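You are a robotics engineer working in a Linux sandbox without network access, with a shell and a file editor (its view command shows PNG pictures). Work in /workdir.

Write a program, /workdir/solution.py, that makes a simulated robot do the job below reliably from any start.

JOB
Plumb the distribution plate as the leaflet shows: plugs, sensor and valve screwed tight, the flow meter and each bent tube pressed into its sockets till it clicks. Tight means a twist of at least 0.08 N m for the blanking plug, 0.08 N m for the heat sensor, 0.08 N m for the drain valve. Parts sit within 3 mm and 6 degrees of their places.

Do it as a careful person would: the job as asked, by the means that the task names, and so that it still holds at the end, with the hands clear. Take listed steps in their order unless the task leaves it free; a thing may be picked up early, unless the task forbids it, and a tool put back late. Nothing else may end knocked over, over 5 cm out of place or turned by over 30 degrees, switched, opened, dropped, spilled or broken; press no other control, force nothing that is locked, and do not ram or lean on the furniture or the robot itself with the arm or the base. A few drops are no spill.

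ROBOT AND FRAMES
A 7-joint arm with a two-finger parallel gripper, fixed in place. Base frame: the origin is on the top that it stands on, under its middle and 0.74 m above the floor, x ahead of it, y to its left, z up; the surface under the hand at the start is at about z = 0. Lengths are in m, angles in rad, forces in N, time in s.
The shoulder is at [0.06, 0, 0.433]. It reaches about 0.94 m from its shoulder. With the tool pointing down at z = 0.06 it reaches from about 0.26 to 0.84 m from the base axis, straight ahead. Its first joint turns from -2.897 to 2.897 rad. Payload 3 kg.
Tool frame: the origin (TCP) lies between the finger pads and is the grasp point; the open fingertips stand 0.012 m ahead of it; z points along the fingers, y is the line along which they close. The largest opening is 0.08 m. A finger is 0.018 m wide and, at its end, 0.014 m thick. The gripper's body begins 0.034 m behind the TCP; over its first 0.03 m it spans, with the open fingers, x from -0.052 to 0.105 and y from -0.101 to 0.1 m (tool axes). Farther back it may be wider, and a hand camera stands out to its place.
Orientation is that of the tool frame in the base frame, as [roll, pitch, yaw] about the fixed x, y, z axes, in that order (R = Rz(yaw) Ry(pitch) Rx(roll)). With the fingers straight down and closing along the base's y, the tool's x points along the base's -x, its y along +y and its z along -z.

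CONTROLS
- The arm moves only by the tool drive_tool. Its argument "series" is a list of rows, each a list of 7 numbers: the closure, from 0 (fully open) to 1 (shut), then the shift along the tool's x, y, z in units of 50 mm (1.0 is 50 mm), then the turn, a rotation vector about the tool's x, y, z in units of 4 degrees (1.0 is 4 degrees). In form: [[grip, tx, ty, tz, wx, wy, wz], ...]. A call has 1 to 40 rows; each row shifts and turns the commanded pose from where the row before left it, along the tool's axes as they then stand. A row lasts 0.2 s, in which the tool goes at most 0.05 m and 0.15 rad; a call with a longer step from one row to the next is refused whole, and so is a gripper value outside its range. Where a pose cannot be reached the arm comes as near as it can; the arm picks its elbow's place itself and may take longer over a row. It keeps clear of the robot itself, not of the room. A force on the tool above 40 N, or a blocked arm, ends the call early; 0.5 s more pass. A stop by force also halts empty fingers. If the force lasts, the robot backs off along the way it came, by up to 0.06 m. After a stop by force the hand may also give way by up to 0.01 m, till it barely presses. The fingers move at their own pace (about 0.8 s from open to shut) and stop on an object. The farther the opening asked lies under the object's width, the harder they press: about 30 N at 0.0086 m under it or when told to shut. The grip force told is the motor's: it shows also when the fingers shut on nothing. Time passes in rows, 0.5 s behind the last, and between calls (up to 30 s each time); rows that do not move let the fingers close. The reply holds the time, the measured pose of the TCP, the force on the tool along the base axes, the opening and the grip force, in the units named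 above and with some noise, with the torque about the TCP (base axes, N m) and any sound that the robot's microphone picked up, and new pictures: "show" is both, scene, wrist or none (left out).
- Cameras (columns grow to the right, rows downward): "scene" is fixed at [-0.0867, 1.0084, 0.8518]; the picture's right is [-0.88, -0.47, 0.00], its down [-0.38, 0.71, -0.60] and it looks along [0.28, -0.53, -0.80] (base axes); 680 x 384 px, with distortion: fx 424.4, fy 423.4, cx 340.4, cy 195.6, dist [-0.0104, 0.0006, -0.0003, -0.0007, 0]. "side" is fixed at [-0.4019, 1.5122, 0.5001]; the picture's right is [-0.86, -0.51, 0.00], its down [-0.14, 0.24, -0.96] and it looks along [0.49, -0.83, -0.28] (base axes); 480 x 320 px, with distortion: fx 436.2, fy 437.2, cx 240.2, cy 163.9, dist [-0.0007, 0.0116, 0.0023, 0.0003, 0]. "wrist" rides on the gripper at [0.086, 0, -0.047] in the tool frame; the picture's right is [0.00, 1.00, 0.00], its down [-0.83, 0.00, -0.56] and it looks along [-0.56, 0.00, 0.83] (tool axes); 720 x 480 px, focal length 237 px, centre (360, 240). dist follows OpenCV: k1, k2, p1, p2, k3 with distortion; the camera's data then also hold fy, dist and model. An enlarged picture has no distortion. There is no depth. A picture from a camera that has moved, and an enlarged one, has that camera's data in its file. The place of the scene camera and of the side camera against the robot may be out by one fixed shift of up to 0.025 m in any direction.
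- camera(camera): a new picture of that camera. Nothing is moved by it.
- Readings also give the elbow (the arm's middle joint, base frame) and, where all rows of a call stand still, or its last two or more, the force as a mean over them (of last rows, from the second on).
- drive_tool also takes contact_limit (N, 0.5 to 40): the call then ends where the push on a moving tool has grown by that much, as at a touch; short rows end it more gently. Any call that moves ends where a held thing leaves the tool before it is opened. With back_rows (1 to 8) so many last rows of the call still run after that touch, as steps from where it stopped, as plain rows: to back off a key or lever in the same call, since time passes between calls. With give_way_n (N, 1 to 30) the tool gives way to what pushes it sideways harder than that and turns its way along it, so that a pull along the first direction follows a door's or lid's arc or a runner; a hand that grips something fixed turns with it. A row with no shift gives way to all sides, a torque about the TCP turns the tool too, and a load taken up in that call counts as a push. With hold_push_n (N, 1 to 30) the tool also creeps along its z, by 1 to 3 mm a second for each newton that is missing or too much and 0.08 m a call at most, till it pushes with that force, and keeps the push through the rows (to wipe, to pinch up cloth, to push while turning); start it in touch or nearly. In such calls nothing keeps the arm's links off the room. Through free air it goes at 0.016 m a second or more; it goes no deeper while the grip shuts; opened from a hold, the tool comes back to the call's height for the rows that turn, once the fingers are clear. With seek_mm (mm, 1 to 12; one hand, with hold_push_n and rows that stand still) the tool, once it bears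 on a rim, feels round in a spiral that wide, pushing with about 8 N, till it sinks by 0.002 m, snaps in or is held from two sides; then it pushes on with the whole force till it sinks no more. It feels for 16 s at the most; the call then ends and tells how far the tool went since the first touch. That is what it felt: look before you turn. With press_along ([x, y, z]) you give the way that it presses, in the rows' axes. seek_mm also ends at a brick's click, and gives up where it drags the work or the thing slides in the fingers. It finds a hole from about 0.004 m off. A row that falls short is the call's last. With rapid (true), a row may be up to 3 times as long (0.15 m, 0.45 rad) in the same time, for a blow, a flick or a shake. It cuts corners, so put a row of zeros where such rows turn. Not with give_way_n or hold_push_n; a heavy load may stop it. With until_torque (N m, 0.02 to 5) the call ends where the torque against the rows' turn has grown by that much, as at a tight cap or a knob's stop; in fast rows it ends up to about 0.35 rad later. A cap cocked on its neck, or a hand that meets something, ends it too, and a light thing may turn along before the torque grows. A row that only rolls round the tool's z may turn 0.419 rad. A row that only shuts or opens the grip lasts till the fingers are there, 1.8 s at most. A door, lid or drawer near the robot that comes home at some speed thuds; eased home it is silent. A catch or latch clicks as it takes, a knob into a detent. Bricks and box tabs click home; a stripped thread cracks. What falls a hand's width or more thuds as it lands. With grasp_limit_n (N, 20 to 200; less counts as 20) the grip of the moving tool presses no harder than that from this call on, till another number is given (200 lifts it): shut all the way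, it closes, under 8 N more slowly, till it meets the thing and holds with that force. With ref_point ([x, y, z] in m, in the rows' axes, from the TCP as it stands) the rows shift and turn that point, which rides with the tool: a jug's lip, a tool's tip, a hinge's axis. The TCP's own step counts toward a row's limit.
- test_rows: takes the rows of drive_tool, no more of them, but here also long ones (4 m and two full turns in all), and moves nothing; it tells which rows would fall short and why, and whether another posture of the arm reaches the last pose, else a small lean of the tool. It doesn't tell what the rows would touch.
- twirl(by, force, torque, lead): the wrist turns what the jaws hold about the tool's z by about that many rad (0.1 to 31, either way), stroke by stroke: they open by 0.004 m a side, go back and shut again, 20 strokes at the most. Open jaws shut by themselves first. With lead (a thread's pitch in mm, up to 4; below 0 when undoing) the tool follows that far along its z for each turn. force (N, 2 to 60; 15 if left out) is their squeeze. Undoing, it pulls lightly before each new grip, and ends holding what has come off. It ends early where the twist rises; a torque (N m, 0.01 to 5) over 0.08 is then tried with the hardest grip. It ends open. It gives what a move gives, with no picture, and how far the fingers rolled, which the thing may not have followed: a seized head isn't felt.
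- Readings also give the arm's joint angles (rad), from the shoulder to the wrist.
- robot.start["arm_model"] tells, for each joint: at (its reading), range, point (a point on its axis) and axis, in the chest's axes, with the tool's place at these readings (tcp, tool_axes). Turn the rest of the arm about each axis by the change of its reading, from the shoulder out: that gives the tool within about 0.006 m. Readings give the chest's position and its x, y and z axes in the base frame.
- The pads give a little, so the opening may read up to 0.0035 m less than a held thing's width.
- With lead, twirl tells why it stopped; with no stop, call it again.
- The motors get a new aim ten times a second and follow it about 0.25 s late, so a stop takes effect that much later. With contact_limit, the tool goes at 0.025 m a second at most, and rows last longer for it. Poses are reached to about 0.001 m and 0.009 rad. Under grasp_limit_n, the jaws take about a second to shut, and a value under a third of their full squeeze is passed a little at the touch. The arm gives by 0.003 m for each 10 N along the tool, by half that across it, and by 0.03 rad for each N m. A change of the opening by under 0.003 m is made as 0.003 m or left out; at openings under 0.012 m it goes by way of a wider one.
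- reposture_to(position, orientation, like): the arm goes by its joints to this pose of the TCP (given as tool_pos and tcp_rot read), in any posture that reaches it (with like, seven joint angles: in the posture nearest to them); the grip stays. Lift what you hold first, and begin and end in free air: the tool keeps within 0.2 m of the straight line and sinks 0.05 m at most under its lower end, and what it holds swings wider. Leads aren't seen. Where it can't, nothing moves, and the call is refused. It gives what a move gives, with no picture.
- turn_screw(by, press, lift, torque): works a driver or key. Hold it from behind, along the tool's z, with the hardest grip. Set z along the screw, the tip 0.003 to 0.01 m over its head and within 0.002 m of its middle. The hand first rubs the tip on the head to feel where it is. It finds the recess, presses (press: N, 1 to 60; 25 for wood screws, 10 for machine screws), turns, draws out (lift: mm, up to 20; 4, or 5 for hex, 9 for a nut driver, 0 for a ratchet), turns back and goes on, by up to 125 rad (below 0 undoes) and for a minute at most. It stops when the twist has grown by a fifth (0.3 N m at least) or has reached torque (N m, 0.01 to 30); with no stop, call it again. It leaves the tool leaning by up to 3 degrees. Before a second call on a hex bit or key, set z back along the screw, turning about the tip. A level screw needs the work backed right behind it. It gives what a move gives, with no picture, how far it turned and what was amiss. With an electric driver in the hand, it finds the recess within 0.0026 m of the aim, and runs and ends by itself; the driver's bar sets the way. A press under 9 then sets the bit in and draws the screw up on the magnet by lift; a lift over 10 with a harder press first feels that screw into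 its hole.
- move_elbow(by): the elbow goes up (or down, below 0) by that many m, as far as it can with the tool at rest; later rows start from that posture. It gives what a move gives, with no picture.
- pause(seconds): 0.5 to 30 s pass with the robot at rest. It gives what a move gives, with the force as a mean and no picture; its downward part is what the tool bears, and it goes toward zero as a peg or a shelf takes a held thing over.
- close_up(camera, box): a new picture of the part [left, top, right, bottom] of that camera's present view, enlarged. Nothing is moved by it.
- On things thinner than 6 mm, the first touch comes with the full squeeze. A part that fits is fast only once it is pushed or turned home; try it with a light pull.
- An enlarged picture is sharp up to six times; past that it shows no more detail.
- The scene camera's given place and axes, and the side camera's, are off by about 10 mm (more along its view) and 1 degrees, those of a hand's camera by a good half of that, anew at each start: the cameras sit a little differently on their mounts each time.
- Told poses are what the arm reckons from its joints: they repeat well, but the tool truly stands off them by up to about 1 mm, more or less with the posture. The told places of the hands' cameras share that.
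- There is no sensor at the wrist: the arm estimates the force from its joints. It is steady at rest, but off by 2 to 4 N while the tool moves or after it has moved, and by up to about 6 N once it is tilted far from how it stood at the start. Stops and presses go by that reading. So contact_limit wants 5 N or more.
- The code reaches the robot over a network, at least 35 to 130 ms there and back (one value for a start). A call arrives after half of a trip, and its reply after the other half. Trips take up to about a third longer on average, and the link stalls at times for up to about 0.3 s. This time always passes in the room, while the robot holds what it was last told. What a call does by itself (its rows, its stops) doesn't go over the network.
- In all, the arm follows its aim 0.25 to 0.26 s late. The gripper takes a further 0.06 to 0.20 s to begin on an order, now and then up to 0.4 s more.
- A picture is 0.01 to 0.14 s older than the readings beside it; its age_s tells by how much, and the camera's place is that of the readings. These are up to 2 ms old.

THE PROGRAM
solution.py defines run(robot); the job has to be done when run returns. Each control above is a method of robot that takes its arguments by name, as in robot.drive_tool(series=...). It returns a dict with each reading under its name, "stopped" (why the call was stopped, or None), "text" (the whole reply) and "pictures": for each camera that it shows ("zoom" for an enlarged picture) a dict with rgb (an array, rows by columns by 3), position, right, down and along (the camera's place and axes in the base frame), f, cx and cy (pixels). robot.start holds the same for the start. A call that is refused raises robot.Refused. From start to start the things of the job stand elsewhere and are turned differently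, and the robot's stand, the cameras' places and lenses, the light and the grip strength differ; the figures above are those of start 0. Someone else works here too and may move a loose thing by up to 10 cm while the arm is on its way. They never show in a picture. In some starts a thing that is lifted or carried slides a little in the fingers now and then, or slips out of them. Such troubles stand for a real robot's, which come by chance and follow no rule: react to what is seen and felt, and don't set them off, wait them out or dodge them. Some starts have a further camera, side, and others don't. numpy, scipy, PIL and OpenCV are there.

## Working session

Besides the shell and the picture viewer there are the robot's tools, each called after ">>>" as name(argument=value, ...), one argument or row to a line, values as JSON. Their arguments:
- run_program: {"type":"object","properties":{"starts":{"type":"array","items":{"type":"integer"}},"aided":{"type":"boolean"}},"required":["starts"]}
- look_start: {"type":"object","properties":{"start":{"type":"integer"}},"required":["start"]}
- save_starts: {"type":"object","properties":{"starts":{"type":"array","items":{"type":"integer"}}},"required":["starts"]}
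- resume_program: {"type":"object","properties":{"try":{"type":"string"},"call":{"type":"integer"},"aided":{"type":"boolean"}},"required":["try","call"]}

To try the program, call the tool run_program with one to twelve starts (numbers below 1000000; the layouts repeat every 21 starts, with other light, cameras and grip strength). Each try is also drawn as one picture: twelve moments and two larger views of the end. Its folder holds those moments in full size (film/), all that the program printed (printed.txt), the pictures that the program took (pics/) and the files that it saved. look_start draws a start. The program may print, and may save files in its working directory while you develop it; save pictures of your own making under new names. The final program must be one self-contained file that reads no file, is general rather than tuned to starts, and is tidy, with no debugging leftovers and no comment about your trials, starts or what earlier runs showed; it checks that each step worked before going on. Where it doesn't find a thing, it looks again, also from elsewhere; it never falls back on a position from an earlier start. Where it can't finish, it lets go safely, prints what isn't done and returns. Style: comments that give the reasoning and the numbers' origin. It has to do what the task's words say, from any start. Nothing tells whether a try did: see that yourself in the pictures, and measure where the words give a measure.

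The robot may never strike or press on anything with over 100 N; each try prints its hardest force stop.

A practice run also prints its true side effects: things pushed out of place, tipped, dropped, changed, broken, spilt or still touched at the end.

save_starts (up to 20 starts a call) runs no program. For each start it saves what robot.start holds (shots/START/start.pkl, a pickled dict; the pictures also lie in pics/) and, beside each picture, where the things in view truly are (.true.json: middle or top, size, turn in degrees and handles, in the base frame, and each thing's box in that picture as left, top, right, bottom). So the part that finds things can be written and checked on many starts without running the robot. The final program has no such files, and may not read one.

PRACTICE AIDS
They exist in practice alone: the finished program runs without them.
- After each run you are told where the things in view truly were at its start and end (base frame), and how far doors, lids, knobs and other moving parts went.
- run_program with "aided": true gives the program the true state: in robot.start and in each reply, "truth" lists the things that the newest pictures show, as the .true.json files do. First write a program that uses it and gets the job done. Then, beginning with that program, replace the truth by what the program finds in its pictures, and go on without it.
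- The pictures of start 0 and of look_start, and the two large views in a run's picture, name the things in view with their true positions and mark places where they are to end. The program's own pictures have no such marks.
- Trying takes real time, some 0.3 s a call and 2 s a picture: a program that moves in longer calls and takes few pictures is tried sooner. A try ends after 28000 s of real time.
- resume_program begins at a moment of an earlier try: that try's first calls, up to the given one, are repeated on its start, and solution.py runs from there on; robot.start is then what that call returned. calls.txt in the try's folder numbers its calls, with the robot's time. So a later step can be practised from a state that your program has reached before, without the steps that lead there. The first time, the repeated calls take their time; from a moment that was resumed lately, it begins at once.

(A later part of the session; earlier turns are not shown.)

```bash
cd /workdir; cat src/50_find.py src/55_motion.py
```

```text
# ------------------------------------------------------------------------------------------------
# Finding things in a set of views
# ------------------------------------------------------------------------------------------------

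# Hue and its spread in degrees, then the ranges of saturation and of value (the table is 1), as measured.
# Those that stand out most come first.
COLOURS = {'green': (108, 20, 0.35, 1, 0.3, 9), 'red': (4, 10, 0.35, 1, 0.3, 9), 'orange': (25, 5, 0.55, 1, 0.4, 9),
           'blue': (216, 9, 0.45, 1, 0.3, 9), 'gold': (46, 7, 0.52, 1, 0.45, 9), 'brass': (47, 7, 0.33, 1, 0.45, 9),
           'black': (0, 180, 0, 0.3, 0, 0.5), 'white': (0, 180, 0, 0.14, 0.8, 9), 'silver': (0, 180, 0, 0.45, 0.65, 9),
           'steel': (0, 180, 0, 0.2, 0.65, 9), 'wood': (44, 13, 0.24, 0.62, 0.55, 9)}


def likeness(tones, colour):
    """How well hue, saturation and value suit a colour, from 0 to 1."""
    tones, (hue, spread, *limits) = tones * TONE, COLOURS[colour]
    off = abs((tones[..., 0] - hue + 180) % 360 - 180)
    fits = [(spread - off) / 5, (tones[..., 1] - limits[0]) / 0.15, (limits[1] - tones[..., 1]) / 0.15,
            (tones[..., 2] - limits[2]) / 0.2, (limits[3] - tones[..., 2]) / 0.2]
    return np.clip(1 + np.min(fits, 0), 0, 1)


def colour_support(views, points, colour):
    """For each row of points, the share of its sightings that show the colour."""
    total = count = 0
    for view in views:
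        uv = view.pixels(points)
        inside = view.shows(uv)
        total = total + (likeness(sample(view.tones, uv, cv2.INTER_NEAREST), colour) * inside).mean(1)
        count = count + inside.mean(1)
    return total / (count + 0.2)


def edge_support(view, poses, outline):
    """For each pose, the edge strength under its points, and the share of them within the picture.

    outline holds the points, then as many tangents; one set for each pose or one for all.
    """
    seen = (inv(view.pose) @ poses).astype(np.float32)
    points, tangents = np.split(outline @ seen[:, :3, :3].transpose(0, 2, 1), 2, axis=1)
    points = points + seen[:, None, :3, 3]
    flat = points[..., :2] / np.maximum(points[..., 2:], 0.01)
    field, inside = sample_edges(view.soft_edges, flat * view.f + view.centre.astype(np.float32))
    along = doubled(tangents[..., :2] - flat * tangents[..., 2:])
    return -(field * along).sum(2).mean(1), inside.mean(1)


CHANCE = 0.15       # the edge strength that a contour finds in clutter once it is fitted


def rough_score(kind, poses, views):
    """Edges under the contour times the colour within, over the views that show each pose."""
    directions, contours, worth = kind.looks
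    middles = poses[:, :3, :3] @ kind.middle + poses[:, :3, 3]
    total, count = np.zeros((2, len(poses)))
    for view in views:
        shown = np.flatnonzero(view.shows(view.pixels(middles), -30))
        if len(shown):
            toward = np.einsum('nij,ni->nj', poses[shown, :3, :3], view.eye - middles[shown])
            look = (toward @ directions.T).argmax(1)
            strength, share = edge_support(view, poses[shown], contours[look])
            total[shown] += (strength - CHANCE * share) * np.sqrt(worth[look] / worth.mean())
            count[shown] += share
    return (CHANCE + total / (count + 0.7)) * (0.2 + 0.8 * colour_support(views, carry(poses, kind.marks), kind.colour))


def restful(kind, poses, known):
    """1 for poses in which a part can rest, 0.5 for those that float, topple or graze something, 0 within a known thing."""
    skin = carry(poses, kind.skin)
    gap = clearance(known, skin)
    in_hole = (poses[:, 2, 2:3] > 0.98) & (kind.skin[:, 2] < 0.021) & (skin[..., 2] > 0.001)
    pierce = np.where(in_hole, 0, -gap).max(1) - 0.002
    # On every side of its weight, some point of it has to touch something.
    sides = np.array([rot(Z * k * np.pi / 6)[0] for k in range(12)])
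    out = (skin - skin.mean(1, keepdims=True)) @ sides.T - 3 * np.maximum(gap - 0.002, 0)[..., None]
    topple = -out.max(1).min(1)
    on_its_head = kind.screwed & (poses[:, 2, 2] < -0.8)        # looks much like standing, but hardly comes about
    steady = np.exp(-(np.maximum(pierce, 0) / 0.003) ** 2 - (np.maximum(topple, 0) / 0.005) ** 2)
    apart_from_known = distance(known, carry(poses, kind.marks), 0.001).mean(1) > -0.0015
    return apart_from_known * (0.5 + (0.5 - 0.15 * on_its_head) * steady)


def find_board(model, views, plate):
    """A rack: the place where wood fills its outline and ends there."""
    xs, ys = np.arange(-0.5, 0.5, 0.002), np.arange(-0.3, 0.3, 0.002)
    half = model.shape.half[0]
    wood, count = sum(view.overhead(np.dstack([likeness(view.tones, 'wood'), np.ones(view.size[::-1], np.float32)]),
                                    plate, xs, ys, 2 * half[2]) for view in views).transpose(2, 0, 1)
    size = np.round(half[:2] * 2 / 0.002).astype(int)
    inner, outer = (cv2.boxFilter(wood / (count + 0.1), -1, tuple((size + more).tolist()), normalize=False) for more in (0, 12))
    score = inner / size.prod() - 2 * (outer - inner) / ((size + 12).prod() - size.prod())
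    _, best, _, (i, j) = cv2.minMaxLoc(score)
    sigma = np.array([0.004, 0.004, 1e-4, 1e-4, 1e-4, 0.01])
    pose, found, seen = fit_outline(model, shifted(plate, plate[:3, :3] @ [xs[i], ys[j], 0]), views, screen([]), sigma, 0.003)
    if best < 0.25 or found.sum() < 0.3 * seen.sum():
        raise Trouble('a rack does not show clearly')
    return Thing(model, pose)


def find_leaflet(views, plate):
    """The leaflet behind the plate: its level lines tell its distance and turn, its upright ones the rest."""
    def best(poses, rows):
        outline = np.r_[rows[::4, :3], rows[::4, 3:6]].astype(np.float32)
        strength, share = np.concatenate([np.sum([edge_support(view, some, outline) for view in views], 0)
                                          for some in batches(poses, 500)], 1)
        return poses[np.argsort(-strength / (share + 1))]

    level = abs(LEAFLET.outline[:, 3]) > 0.5
    rough = best(np.array([plate @ frame(rot(Z * yaw), Y * y) for y in np.arange(0.11, 0.33, 0.0015)
                           for yaw in np.arange(-20, 20.1, 0.7) * DEG]), LEAFLET.outline[level & (LEAFLET.outline[:, 0] ** 2 < 0.03)])
    pose = best(np.array([T @ frame(p=X * x) for T in rough[:20] for x in np.arange(-0.2, 0.2, 0.002)]), LEAFLET.outline)[0]
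    pose, found, seen = fit_outline(LEAFLET, pose, views, screen([]), np.array([0.004, 0.004, 1e-4, 0.005, 1e-4, 0.02]))
    if found.sum() < 0.25 * seen.sum():
        raise Trouble('the leaflet does not show clearly')
    return Thing(LEAFLET_BODY, pose)


def find_bars(views, plate, region, radii):
    """Points where the views agree on two level, parallel edges at a radius to either side.

    Gives points, directions and strengths for each radius. The views are laid over each other at one
    height after another; only what is at that height stays sharp.
    """
    res, step = 0.002, 15 * DEG
    xs, ys, zs = np.arange(*region[0], res), np.arange(*region[1], res), np.arange(0.007, 0.133, 0.004)
    ways = np.array([rot(Z * k * step)[:2, 0] for k in range(12)], np.float32)
    strength, heading = np.zeros((2, len(radii), len(zs), len(ys), len(xs)), np.uint8)
    for k, z in enumerate(zs):
        field, count = 0, 0.7
        for view in views:
            inside = cv2.erode(view.overhead(np.ones(view.size[::-1], np.float32), plate, xs, ys, z), np.ones((5, 5)))
            field = field + edge_field(view.overhead(view.smooth, plate, xs, ys, z), 3 * view.faint) * inside[..., None]
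            count = count + inside
        edges = [sum(slide(edge, way * s) for s in (-2, -1, 0, 1, 2)) / 5
                 for way in ways for edge in [-field @ doubled(way) / count]]
        for n, radius in enumerate(radii):
            pairs = np.array([np.minimum(*(slide(edge, way[::-1] * [side, -side] * radius / res) for side in (1, -1)))
                              for edge, way in zip(edges, ways)])
            if radius == PLUG.radius:       # a short fitting has edges across it too
                pairs = np.minimum(pairs, 0.1 + 2 * np.roll(pairs, 6, 0))
            best = pairs.argmax(0)
            a, b, c = (np.take_along_axis(pairs, (best[None] + i) % 12, 0)[0] for i in (-1, 0, 1))
            strength[n, k] = np.clip(b * 255, 0, 255)
            heading[n, k] = np.round((best + 0.5 * (a - c) / np.minimum(a - 2 * b + c, -1e-6)) * step / DEG) % 180
    bars = {}
    for radius, volume, degrees in zip(radii, strength, heading):
        k, j, i = np.nonzero((volume == maximum_filter(volume, (3, 5, 5))) & (volume > 15))
        turn = degrees[k, j, i] * DEG
        directions = np.c_[np.cos(turn), np.sin(turn), 0 * turn] @ plate[:3, :3].T
        bars[radius] = put(plate, np.c_[xs[i], ys[j], zs[k]]), directions, volume[k, j, i] / 255
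    return bars


def slide(image, by):
    return cv2.warpAffine(image, np.array([[1, 0, by[0]], [0, 1, by[1]]]), image.shape[::-1])


def guesses(kind, points, directions, piled):
    """All poses that lay one of the part's bars on a found one.

    The part is on the table, a rack or the plate; if it may be piled on others, it can be higher and slope.
    """
    slopes, highest = (np.arange(-2, 3) * 15 * DEG, 0.125) if piled else ([0], 0.045)
    laid = []
    for point, along in kind.bars:
        side = Y if abs(along[2]) > 0.5 else np.cross(Z, along)
        own = inv(frame(np.c_[along, side, np.cross(along, side)], point))
        rolls = [0] if kind.screwed and along[2] else np.arange(24) * 15 * DEG
        laid += [frame(rot(Z * flip) @ rot(Y * slope) @ rot(X * roll)) @ own
                 for flip in (0, np.pi) for slope in slopes for roll in rolls]
    laid = np.array(laid)
    depth = np.concatenate([(some[:, 2, :3] @ kind.skin.T).min(1) + some[:, 2, 3] for some in batches(laid, 2000)])
    poses = [np.zeros((0, 4, 4))]
    for point, along in zip(points, directions):
        low_enough = (point[2] + depth > -0.006) & (point[2] + depth < highest)
        poses.append(frame(np.c_[along, np.cross(Z, along), Z], point) @ laid[low_enough])
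    return np.concatenate(poses).astype(np.float32)


def climb(kind, poses, views, rounds=7):
    """Lets each pose wander to a better score, in ever smaller random steps."""
    chance = np.random.default_rng(0)
    swing_size = min(0.25, 0.005 / kind.size)
    for size in np.geomspace(1, 0.3, rounds):
        steps = chance.normal(size=(len(poses), 16, 6)) * (chance.random((len(poses), 16, 6)) < 0.5)
        steps[:, 0] = 0
        turn = Rotation.from_rotvec(steps[..., 3:].reshape(-1, 3) * swing_size * size).as_matrix()
        moves = np.tile(np.eye(4), (len(turn), 1, 1))
        moves[:, :3, :3] = turn
        moves[:, :3, 3] = steps[..., :3].reshape(-1, 3) * 0.002 * size + kind.middle - turn @ kind.middle
        tries = poses[:, None] @ moves.reshape(-1, 16, 4, 4)
        scores = rough_score(kind, tries.reshape(-1, 4, 4), views).reshape(-1, 16)
        poses = tries[np.arange(len(poses)), scores.argmax(1)]
    return poses, scores.max(1)


def signature(kind, poses):
    """Numbers that are alike for poses that look alike."""
    ends = carry(poses, np.outer([0, 0.02], Z) if kind.screwed else kind.marks[[0, -1]])
    return np.c_[ends.mean(1), abs(ends[:, 0] - ends[:, 1]) / 2, carry(poses, [kind.middle + Z * 0.01])[:, 0]]


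def judge(kind, pose, views, known, reach=0.0012):
    """Fits a pose to the views, and scores it by what shows of it past the known things."""
    near = [view for view in views if view.shows(view.pixels(put(pose, kind.marks))).any()]
    if not near:
        return 0.0, pose
    pose, found, seen = fit_outline(kind, pose, near, screen(known), reach * np.array([2] * 3 + [80] * 3), reach)
    whole = kind.looks[2].mean()
    edges = (found - CHANCE * seen) @ (1 / np.sqrt(seen * whole + 1e-9)) / (np.minimum(3 * seen / whole, 1).sum() + 0.3)
    edges *= 1.25 if kind is VALVE else 1       # its knurls and streaks of light blot out a fifth of its edges
    colour = colour_support(near, put(pose, kind.marks)[None], kind.colour)[0]
    return (CHANCE + edges) * (0.2 + 0.8 * min(1, colour / 0.6)) * restful(kind, pose[None], known)[0], pose


def best_first(rows):
    return sorted(rows, key=lambda row: -row[0])


def find_kind(kind, count, bars, views, known, piled=False):
    """Poses for a sort of part, at places that differ, as rows of score and pose."""
    points, directions, strength = (column[clearance(known, bars[0]) > 0.003] for column in bars)
    if len(points) == 0:
        return []
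    tint = colour_support(views, points[:, None] + (Z * 0.008 if kind is SENSOR else 0), kind.colour)
    most = (100 * count if kind.screwed else 60) // (2 if piled else 1)
    seeds = spread_out(points, np.argsort(-strength * (0.1 + tint)), 0.005, most)
    poses = guesses(kind, points[seeds], directions[seeds], piled)
    if len(poses) == 0:
        return []
    scores = np.concatenate([rough_score(kind, some, views) for some in batches(poses, 2000)])
    poses = poses[np.argsort(-scores)[:6000]].astype(float)
    poses = poses[spread_out(signature(kind, poses), np.arange(len(poses)), 0.004, 400)]
    scores = rough_score(kind, poses, views) * restful(kind, poses, known)
    poses, scores = climb(kind, poses[spread_out(signature(kind, poses), np.argsort(-scores), 0.006, 60)], views)
    scores *= restful(kind, poses, known)
    found = best_first(judge(kind, poses[i], views, known)
                       for i in spread_out(signature(kind, poses), np.argsort(-scores), 0.005, 2 + 4 * count))
    # A fit may have settled on one side's edges only; a wider reach sets that right.
    found = best_first(found + [judge(kind, pose, views, known, 0.003) for _, pose in found[:2]])
    places = np.array([put(pose, kind.middle) for _, pose in found])
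    return [found[i] for i in spread_out(places, np.arange(len(found)), 0.012 if kind.screwed else 0.02, len(found))]

# ------------------------------------------------------------------------------------------------
# Moving through free air
# ------------------------------------------------------------------------------------------------

NO_LOAD = np.zeros((0, 3))
FINGER_SKIN = Shape(fingers(0.01)).skin(0.005)
PALM_SKIN = np.concatenate([skin[(skin[:, 2] > -0.065) == front] for front in (True, False)
                            for skin in [Shape(PALM).skin(0.01 if front else 0.02)]])


def finger_skin(opening):
    """Points on the fingers at an opening, or at each of many."""
    return FINGER_SKIN + np.multiply.outer(np.asarray(opening) / 2 - 0.005, np.sign(FINGER_SKIN[:, 1:2]) * Y)


def least_gap(things, hands, points, most=0.03):
    """For each hand pose, how near the points that ride on the hand come to anything."""
    hands = np.asarray(hands)
    return clearance(things, points @ hands[:, :3, :3].transpose(0, 2, 1) + hands[:, None, :3, 3], most).min(1)


def links_room(arm, things, postures):
    """The room round forearm and wrist, whose balls are 0.06 m in radius. To go with the joints', 0.01 m counts as 0.05."""
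    return 5 * (clearance(things, arm.joints.forward(postures)[2], 0.14).min(1) - 0.07)


def reach(arm, things, hands, like):
    """Postures for the hands, near the given ones, and their room, which is below 0 where the arm cannot be."""
    postures, room = arm.joints.solve(hands, like)
    return postures, np.minimum(room, links_room(arm, things, postures))


def toward_ease(hands):
    """The level direction from each hand toward where the arm is at ease, 0.55 m from the shoulder."""
    out = (hands[..., :3, 3] - [*SHOULDER, 0]) * [1, 1, 0]
    return unit(out) * np.sign(0.55 - length(out))[..., None]


def postures_for(arm, things, stations):
    """Postures for the hands in stations[0] from which they get to their further stations, and the least room."""
    def attempt(ahead, hands):
        first, room = reach(arm, things, hands[0], arm.joints.seeds(hands[0], ahead))
        return first, np.min([room] + [reach(arm, things, later, first)[1] for later in hands[1:]], 0)

    stations = np.asarray(stations)
    postures, room = attempt(USUAL, stations)
    tight = np.flatnonzero(room < 0.1)
    if len(tight):
        # A wrist that is turned out soon meets its stops as the hand rises, so it needs a way out, too.
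        exits = stations[0, tight].copy()
        exits[:, :3, 3] += 0.03 * toward_ease(exits) + 0.05 * Z
        others, more = attempt(WRIST_OUT, [*stations[:, tight], exits])
        better = more > room[tight]
        postures[tight[better]], room[tight[better]] = others[better], np.minimum(more[better], 0.1)
    return postures, room


def extend(arm, things, points, ladder, height):
    """Adds rungs to a ladder of poses and postures, up to the height if the arm gets there.

    It leads straight up as long as there is room, and else toward where the arm is at ease.
    """
    aside = toward_ease(ladder[0][0])
    while ladder[-1][0][2, 3] < height - 0.001 and len(ladder) < 30:
        T, posture = ladder[-1]
        rungs = np.array([shifted(T, 0.02 * way) for way in (Z, Z + aside, aside)])
        postures, room = reach(arm, things, rungs, posture)
        gap, *gaps = least_gap(things, [T, *rungs, *(rungs + T) / 2], points)
        gaps = np.reshape(gaps, (2, 3)).min(0)
        good = (gaps > min(0.002, gap - 0.001)) & (room > min(0.03, links_room(arm, things, posture[None])[0]))
        if not good.any():
            return
        merit = np.minimum(room, AT_EASE) + np.sqrt(np.maximum(gaps, 0)) - [0, 0.01, 0.12]
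        best = np.argmax(np.where(good, merit, -np.inf))
        ladder.append((rungs[best], postures[best]))


def hop(arm, T, posture):
    """Goes by the joints, in moves so short that they keep to the straight way. Tells whether it got there.

    While the wrist flips over, the robot takes only still shorter moves.
    """
    for _ in range(12):
        way = posture - arm.posture
        for share in np.array([1, 0.6, 0.3]) / (int(abs(way[:6]).max() / 1.2) + 1):
            stop = arm.posture + share * way
            if arm.reposture(T if share == 1 else arm.joints.forward(stop[None])[0][0], stop):
                break
        else:
            return False
        if share == 1:
            return True
    return False


def step_along(arm, rungs):
    """Follows the rungs of a ladder, by the joints if rows would fall short. Tells whether it got to the end."""
    poses = [T for T, _ in rungs]
    if not arm.reaches(poses):
        return all(hop(arm, *rung) for rung in rungs)
    if poses:
        go(arm, poses)
    return True


def cross_over(arm, goal, posture, things, load, margin):
    """Takes the hand up, over and down to the goal, by the lowest way that is clear. Tells whether there is one.

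    A carried part stays low, so that it would not fall far; the empty hand stays above the tallest
    part, since parts may have been moved since they were seen.
    """
    def clear(start, end):
        swept = np.linspace(start, end, int(abs(end - start).sum() / 0.06) + 2)
        return (least_gap(things, arm.joints.forward(swept)[0], points).min() >= margin and
                links_room(arm, things, swept).min() >= 0)

    points = np.r_[PALM_SKIN, finger_skin(arm.width), load]
    if least_gap(things, [goal], points)[0] < -0.002:
        return False
    lowest = max(-(points @ T[2, :3]).min() for T in (arm.pose, goal)) + (0.05 if len(load) else 0.12)
    up, down = [(arm.pose, arm.posture)], [(goal, posture)]
    for height in np.arange(max(lowest, min(arm.pose[2, 3], goal[2, 3])), 0.5, 0.02):
        for ladder in up, down:
            extend(arm, things, points, ladder, height)
        if clear(up[-1][1], down[-1][1]):
            if not step_along(arm, up[1:]):
                break
            if clear(arm.posture, down[-1][1]) and hop(arm, *down[-1]):
                return step_along(arm, down[:-1][::-1])
            up = [(arm.pose, arm.posture)]
    return False


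def travel(arm, goal, things, load=NO_LOAD, then=()):
    """Takes the hand, with the points of its load, to the goal, in a posture that suits the poses that come then.

    If need be it goes by way of an easy posture in the arm's middle, and then with a narrower margin.
    """
    (posture,), _ = postures_for(arm, things, [[T] for T in (goal, *then)])
    hubs = np.array([from_polar([0.42, polar(T)[1], z, 0, 0, (SPIN_LOW + SPIN_HIGH) / 2])
                     for z in (0.24, 0.38) for T in (arm.pose, goal)])
    for margin in 0.025, 0.01:
        if cross_over(arm, goal, posture, things, load, margin):
            return
        for hub in zip(hubs, postures_for(arm, things, [hubs])[0]):
            if all(cross_over(arm, *end, things, load, margin) for end in (hub, (goal, posture))):
                return
    raise Trouble('there is no clear way to a pose')


def go(arm, poses, step=0.045, rest=1):
    """A move that nothing is expected to stop."""
    if not arm.follow(poses, step, rest):
        raise Trouble(f"the arm was stopped: {arm.reply['stopped']}")


def feel(arm, pose, limit=10):
    """Goes slowly to the pose, and stops at a touch. Tells whether it got there.

    The force reading jumps by some N when the arm sets off, so only a second stop at the same place counts.
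    """
    last = np.inf
    for _ in range(5):
        if arm.follow([pose], 0.003, contact_limit=limit):
            return True
        left = apart(arm.pose, pose)[0]
        if left > last - 0.001:
            break
        last = left
    return False
```

```bash
cd /workdir; cat src/60_sight.py src/65_stock.py
```

```text
# ------------------------------------------------------------------------------------------------
# Looking round
# ------------------------------------------------------------------------------------------------

# The survey: a spot in the plate's frame, the hand's spin, and the camera's distance. Each part of
# the table round the plate shows from three or more sides; the near views look into the gaps
# between the plate and the racks.
SURVEY = [(0, 0, 0, 0.34), (0, 0.02, -1.3, 0.34), (-0.16, 0.03, -1.3, 0.22), (-0.22, 0.05, -1.3, 0.34),
          (-0.25, -0.03, 0, 0.34), (-0.2, -0.08, 1.5, 0.34), (-0.16, -0.04, 1.8, 0.22), (0.02, 0.02, 1.5, 0.34),
          (0, -0.05, 2.9, 0.34), (0.12, -0.13, 2.6, 0.34), (0.25, -0.03, 3.1, 0.34), (0.4, 0.02, 2.7, 0.34),
          (0.33, 0.1, 1.3, 0.34), (0.16, 0.14, 0, 0.34), (0.17, 0.03, -0.6, 0.22), (0.36, 0.12, -1.3, 0.34)]
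REGION = (-0.42, 0.54), (-0.36, 0.32)       # where parts may lie, in the plate's frame
# Till the table has been seen: anything up to 0.11 m high, and a leaflet of any width close behind the plate.
UNSEEN = Model([box([-1, -1, 0], [1, 1, 0.11]), box([-1, 0, -0.16], [1, 0.302, 0], shifted(LEAFLET_FACE, Y * 0.17))])


def viewpoint(target, away, spin, slant, ahead):
    """The hand's pose that shows the target under a slant from the vertical, and at an angle ahead of the fingers."""
    x, y = target[:2] - SHOULDER
    facing = rot(Z * (np.arctan2(y, x) + spin))
    R = facing @ rot(-Y * (slant - ahead)) @ hand_down(0)
    return frame(R, target - facing @ [np.sin(slant), 0, -np.cos(slant)] * away - R @ CAMERA[:3, 3])


class Cell:
    """The robot with what it knows of its table."""

    def __init__(self, robot):
        self.robot, self.arm = robot, Arm(robot)
        self.seat, self.plate = Seat(), None
        self.scene, self.scene_known = None, False      # the fixed camera's view, and whether its pose is calibrated
        self.fixtures, self.loose, self.fitted = [], [], []
        self.waiting = []           # parts that cannot be moved out of the way just now
        self.failed = []            # poses of the hand that did not work, so that a new try differs
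        self.lost = []              # parts that have to be sought anew, with the poses that they had last
        self.load, self.searches, self.patience = None, 0, 0
        self.caution, self.play = 1, PLAY       # the share of its usual gaps that the hand keeps, and its fingers' play

    def things(self, *but):
        return [thing for thing in self.fixtures + self.fitted + self.loose if thing not in but]

    def snap(self, points, margin=8):
        """An enlarged picture from the hand's camera that holds the points."""
        blank = {'rgb': np.zeros((*PICTURE[::-1], 0)), 'f': FOCAL, 'cx': CENTRE[0], 'cy': CENTRE[1]}
        return self.snap_box(View(blank, self.seat.place(self.arm.pose)).box_round(points, margin))

    def snap_box(self, corners):
        picture = self.robot.close_up(camera='wrist', box=corners)['pictures']['zoom']
        return View(picture, self.seat.place(self.arm.pose), self.arm.pose, self.arm.width)

    def snap_from_afar(self, points, margin=8):
        """An enlarged picture from the fixed camera that holds the points."""
        picture = self.robot.close_up(camera='scene', box=self.scene.box_round(points, margin))['pictures']['zoom']
        return View(picture, self.scene.pose, self.arm.pose, self.arm.width)

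    def vantages(self, target, away):
        """Clear poses within reach that show the target, with their spins and slants.

        Close to the robot's foot only far and slanting views are to be had, so these fill up a short list.
        """
        rows = np.array([(spin, slant * DEG, ahead * DEG) for spin in np.arange(SPIN_LOW + 0.25, SPIN_HIGH - 0.2, 0.3)
                         for slant, ahead in ((8, 12), (20, 20), (32, 32), (40, 22), (50, 22), (45, 10))])
        points, found = np.r_[PALM_SKIN, finger_skin(self.arm.width)], []
        for more in 1, 1.3, 1.6:
            hands = np.array([viewpoint(target, away * more, *row) for row in rows])
            room = reach(self.arm, self.things(), hands, self.arm.joints.seeds(hands, USUAL))[1]
            good = (room > 0.1) & (least_gap(self.things(), hands, points) > 0.015)
            found.append((hands[good], rows[good, 0], rows[good, 1]))
            if good.sum() >= 12:
                break
        return [np.concatenate(column) for column in zip(*found)]

    def tour(self, stops):
        """Pictures of the table from the stops, which are given as in SURVEY."""
        views = []
        for x, y, spin, away in stops:
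            hands, spins, slants = self.vantages(put(self.plate, [x, y, 0]), away)
            if len(hands):
                travel(self.arm, hands[np.argmin(abs(spins - spin) + 1.5 * abs(slants - 20 * DEG))], self.things())
                views.append(self.snap_box([120, 0, 600, 320]))     # the part of the picture above the fingers
        return views

    def find_plate(self):
        """The plate's rough place from the fixed camera, bettered with the hand's."""
        picture = self.robot.camera(camera='scene')['pictures']['scene']
        pose = frame(np.c_[picture['right'], picture['down'], picture['along']], picture['position'])
        self.scene = View(picture, pose)
        _, self.plate = search_plate(self.scene)
        self.fixtures = [STAND, Thing(WALL, self.plate), Thing(UNSEEN, self.plate)]
        for view in self.tour([(0, -0.02, 0, 0.4)]):
            score, self.plate = match_plate(view, self.plate, 0.1, np.arange(-6, 7) * DEG, 0.003)
            if score > 0.35:
                return
        raise Trouble('the plate was not found')

    def survey(self):
        """Calibrates both cameras on the plate, and finds the racks and the leaflet. Gives the views."""
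        self.find_plate()
        self.fixtures = [STAND, Thing(WALL, self.plate), Thing(UNSEEN, self.plate)]
        views, from_afar = [], []
        for stops in batches(SURVEY, 4):    # at one of these times the arm is out of the fixed camera's way
            views += self.tour(stops)
            from_afar.append(self.snap_from_afar(put(self.plate, PLATE.outline[:, :3]), 20))
        self.seat, self.plate = calibrate(views, self.plate)
        if (pose := calibrate_fixed(from_afar, self.plate)) is not None:
            self.scene.pose, self.scene_known = pose, True
        self.fixtures = [STAND, Thing(WALL, self.plate), Thing(PLATE, self.plate), find_leaflet(views, self.plate),
                         *[find_board(model, views, self.plate) for model in BOARDS]]
        return views

    def look_round(self, part, count=3):
        """Close pictures of a part and what is near it, from sides that differ and are not hidden."""
        kind, target = part.model, put(part.pose, part.model.middle)
        hands, spins, _ = self.vantages(target, 0.2 + kind.size / 2)
        if not len(hands):
            raise Trouble(f'the {kind.name} cannot be looked at')
        eyes = carry(hands, CAMERA[None, :3, 3])[:, 0]
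        points, others = put(part.pose, kind.skin[::len(kind.skin) // 30]), self.things(part)
        merit = np.array([1 - hides(others, points, eye).mean() for eye in eyes]) - 0.03 * abs(spins - polar(self.arm.pose)[5])
        sights, chosen = unit(target - eyes), []
        for _ in range(count):
            parted = np.min([np.minimum(length(sights - sights[i]), 0.7) for i in chosen] or [0], 0)
            chosen.append(np.argmax(merit + 1.5 * parted))
        views = []
        for i in sorted(chosen, key=lambda i: spins[i], reverse=bool(spins[chosen].mean() < polar(self.arm.pose)[5])):
            travel(self.arm, hands[i], self.things())
            views.append(self.snap(target + np.r_[np.eye(3)[:2], -np.eye(3)[:2]] * (kind.size + 0.06)))
        return views

# ------------------------------------------------------------------------------------------------
# Keeping track of the loose parts
# ------------------------------------------------------------------------------------------------

SURE, LIKELY = 0.5, 0.36        # true parts score 0.55 to 0.8, less if half hidden; look-alikes stay under 0.5
# What stands out most is sought first, so that it cannot pass for a plainer part.
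SEARCH_ORDER = sorted(KINDS, key=lambda kind: (kind.screwed, list(COLOURS).index(kind.colour)))


def missing(cell, kind):
    return sum(sort is kind for sort, _ in STEPS) - sum(part.model is kind for part in cell.fitted + cell.loose)


def least_score(cell):
    """The score that counts as a close sighting; it sinks while the whole table is searched in vain."""
    return max(LIKELY - 0.04 * cell.searches, 0.24)


def straightened(kind, pose):
    """The pose set upright if it leans by no more than a fit errs, which is most for a short part."""
    on_the_table = abs(pose[2, 3]) < 0.002
    if lean(pose) > (2 if not kind.screwed else 10 if on_the_table else 5) * DEG:
        return pose
    pose = frame(p=put(pose, kind.middle)) @ frame(swing(pose[:3, 2], Z) @ pose[:3, :3]) @ frame(p=-kind.middle)
    return shifted(pose, -Z * pose[2, 3] * on_the_table)


def square_round(cell, point, half):
    return [(middle - half, middle + half) for middle in put(inv(cell.plate), point)[:2]]


def inspect(cell, part):
    """Looks closely at where the part should be, and sets its pose anew. Gives its score and the pictures."""
    kind, known = part.model, cell.things(part)
    views = [view.reduced(2) for view in cell.look_round(part)]
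    region = square_round(cell, put(part.pose, kind.middle), kind.size + 0.03)
    bars = find_bars(views, cell.plate, region, [kind.radius])[kind.radius]
    found = find_kind(kind, 1, bars, views, known, piled=True)
    score, pose = best_first(found + [judge(kind, part.pose, views, known, reach) for reach in (0.0012, 0.003)])[0]
    if score > least_score(cell):
        part.pose = straightened(kind, pose)
    return score, views


def take_stock(cell, views, region=REGION):
    """Adds the missing parts that show clearly to the loose ones. Gives the doubtful sightings, best first."""
    kinds = [kind for kind in SEARCH_ORDER if missing(cell, kind)]
    bars, doubtful = find_bars(views, cell.plate, region, sorted({kind.radius for kind in kinds})), []
    for kind in kinds:
        count = missing(cell, kind)
        found = find_kind(kind, count, bars[kind.radius], views, cell.things())
        if len(kinds) <= 2 and not (found and found[0][0] > 0.65):      # a few parts are worth a slower search
            found = best_first(found + find_kind(kind, count, bars[kind.radius], views, cell.things(), piled=True))
        for score, pose in found[:count + 2]:
            if score > SURE and missing(cell, kind):
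                cell.loose.append(Thing(kind, pose))
            elif score > CHANCE:
                doubtful.append((score, Thing(kind, pose)))
    return [part for _, part in best_first(doubtful)]


def settle_doubts(cell, doubtful):
    """Takes a close look at doubtful sightings of parts that are still missing."""
    weak = []
    for part in doubtful:
        if missing(cell, part.model) and distance(cell.loose, put(part.pose, part.model.marks)).min() > 0:
            score, _ = inspect(cell, part)
            if score > SURE:
                cell.loose.append(part)
            elif score > least_score(cell):
                weak.append((score, part))
    for _, part in best_first(weak):
        if missing(cell, part.model) and distance(cell.loose, put(part.pose, part.model.marks)).min() > 0:
            cell.loose.append(part)


def search_table(cell):
    """Looks for missing parts all over the table, each time from other sides."""
    cell.searches += 1
    turn = 0.5 * np.sin(2.0 * cell.searches)
    views = cell.tour([(x, y, spin + turn, 0.85 * away) for x, y, spin, away in SURVEY])
    settle_doubts(cell, take_stock(cell, views))


def search_round(cell, part):
    """Looks for a lost part round the place where it was last; it may have been moved by 0.1 m."""
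    near = put(part.pose, part.model.middle)
    x, y, _ = put(inv(cell.plate), near)
    views = cell.tour([(x, y, spin, 0.32) for spin in (-1.5, -0.3, 0.9, 2.1, 3.2)])
    settle_doubts(cell, take_stock(cell, views, square_round(cell, near, 0.13 + part.model.size)))


def find_missing(cell):
    """Seeks all parts that are not accounted for, since the hand cannot keep clear of what it does not know."""
    while cell.lost:
        search_round(cell, cell.lost.pop())
    while cell.searches < 3 and any(missing(cell, kind) for kind in KINDS):
        search_table(cell)


def locate(cell, part):
    """Makes sure of a part's pose just before it is handled."""
    score, part.views = inspect(cell, part)
    if score <= least_score(cell):
        lose(cell, part)
        raise Trouble(f'the {part.model.name} is not where it was')


def lose(cell, part):
    cell.loose.remove(part)
    cell.lost.append(part)
```

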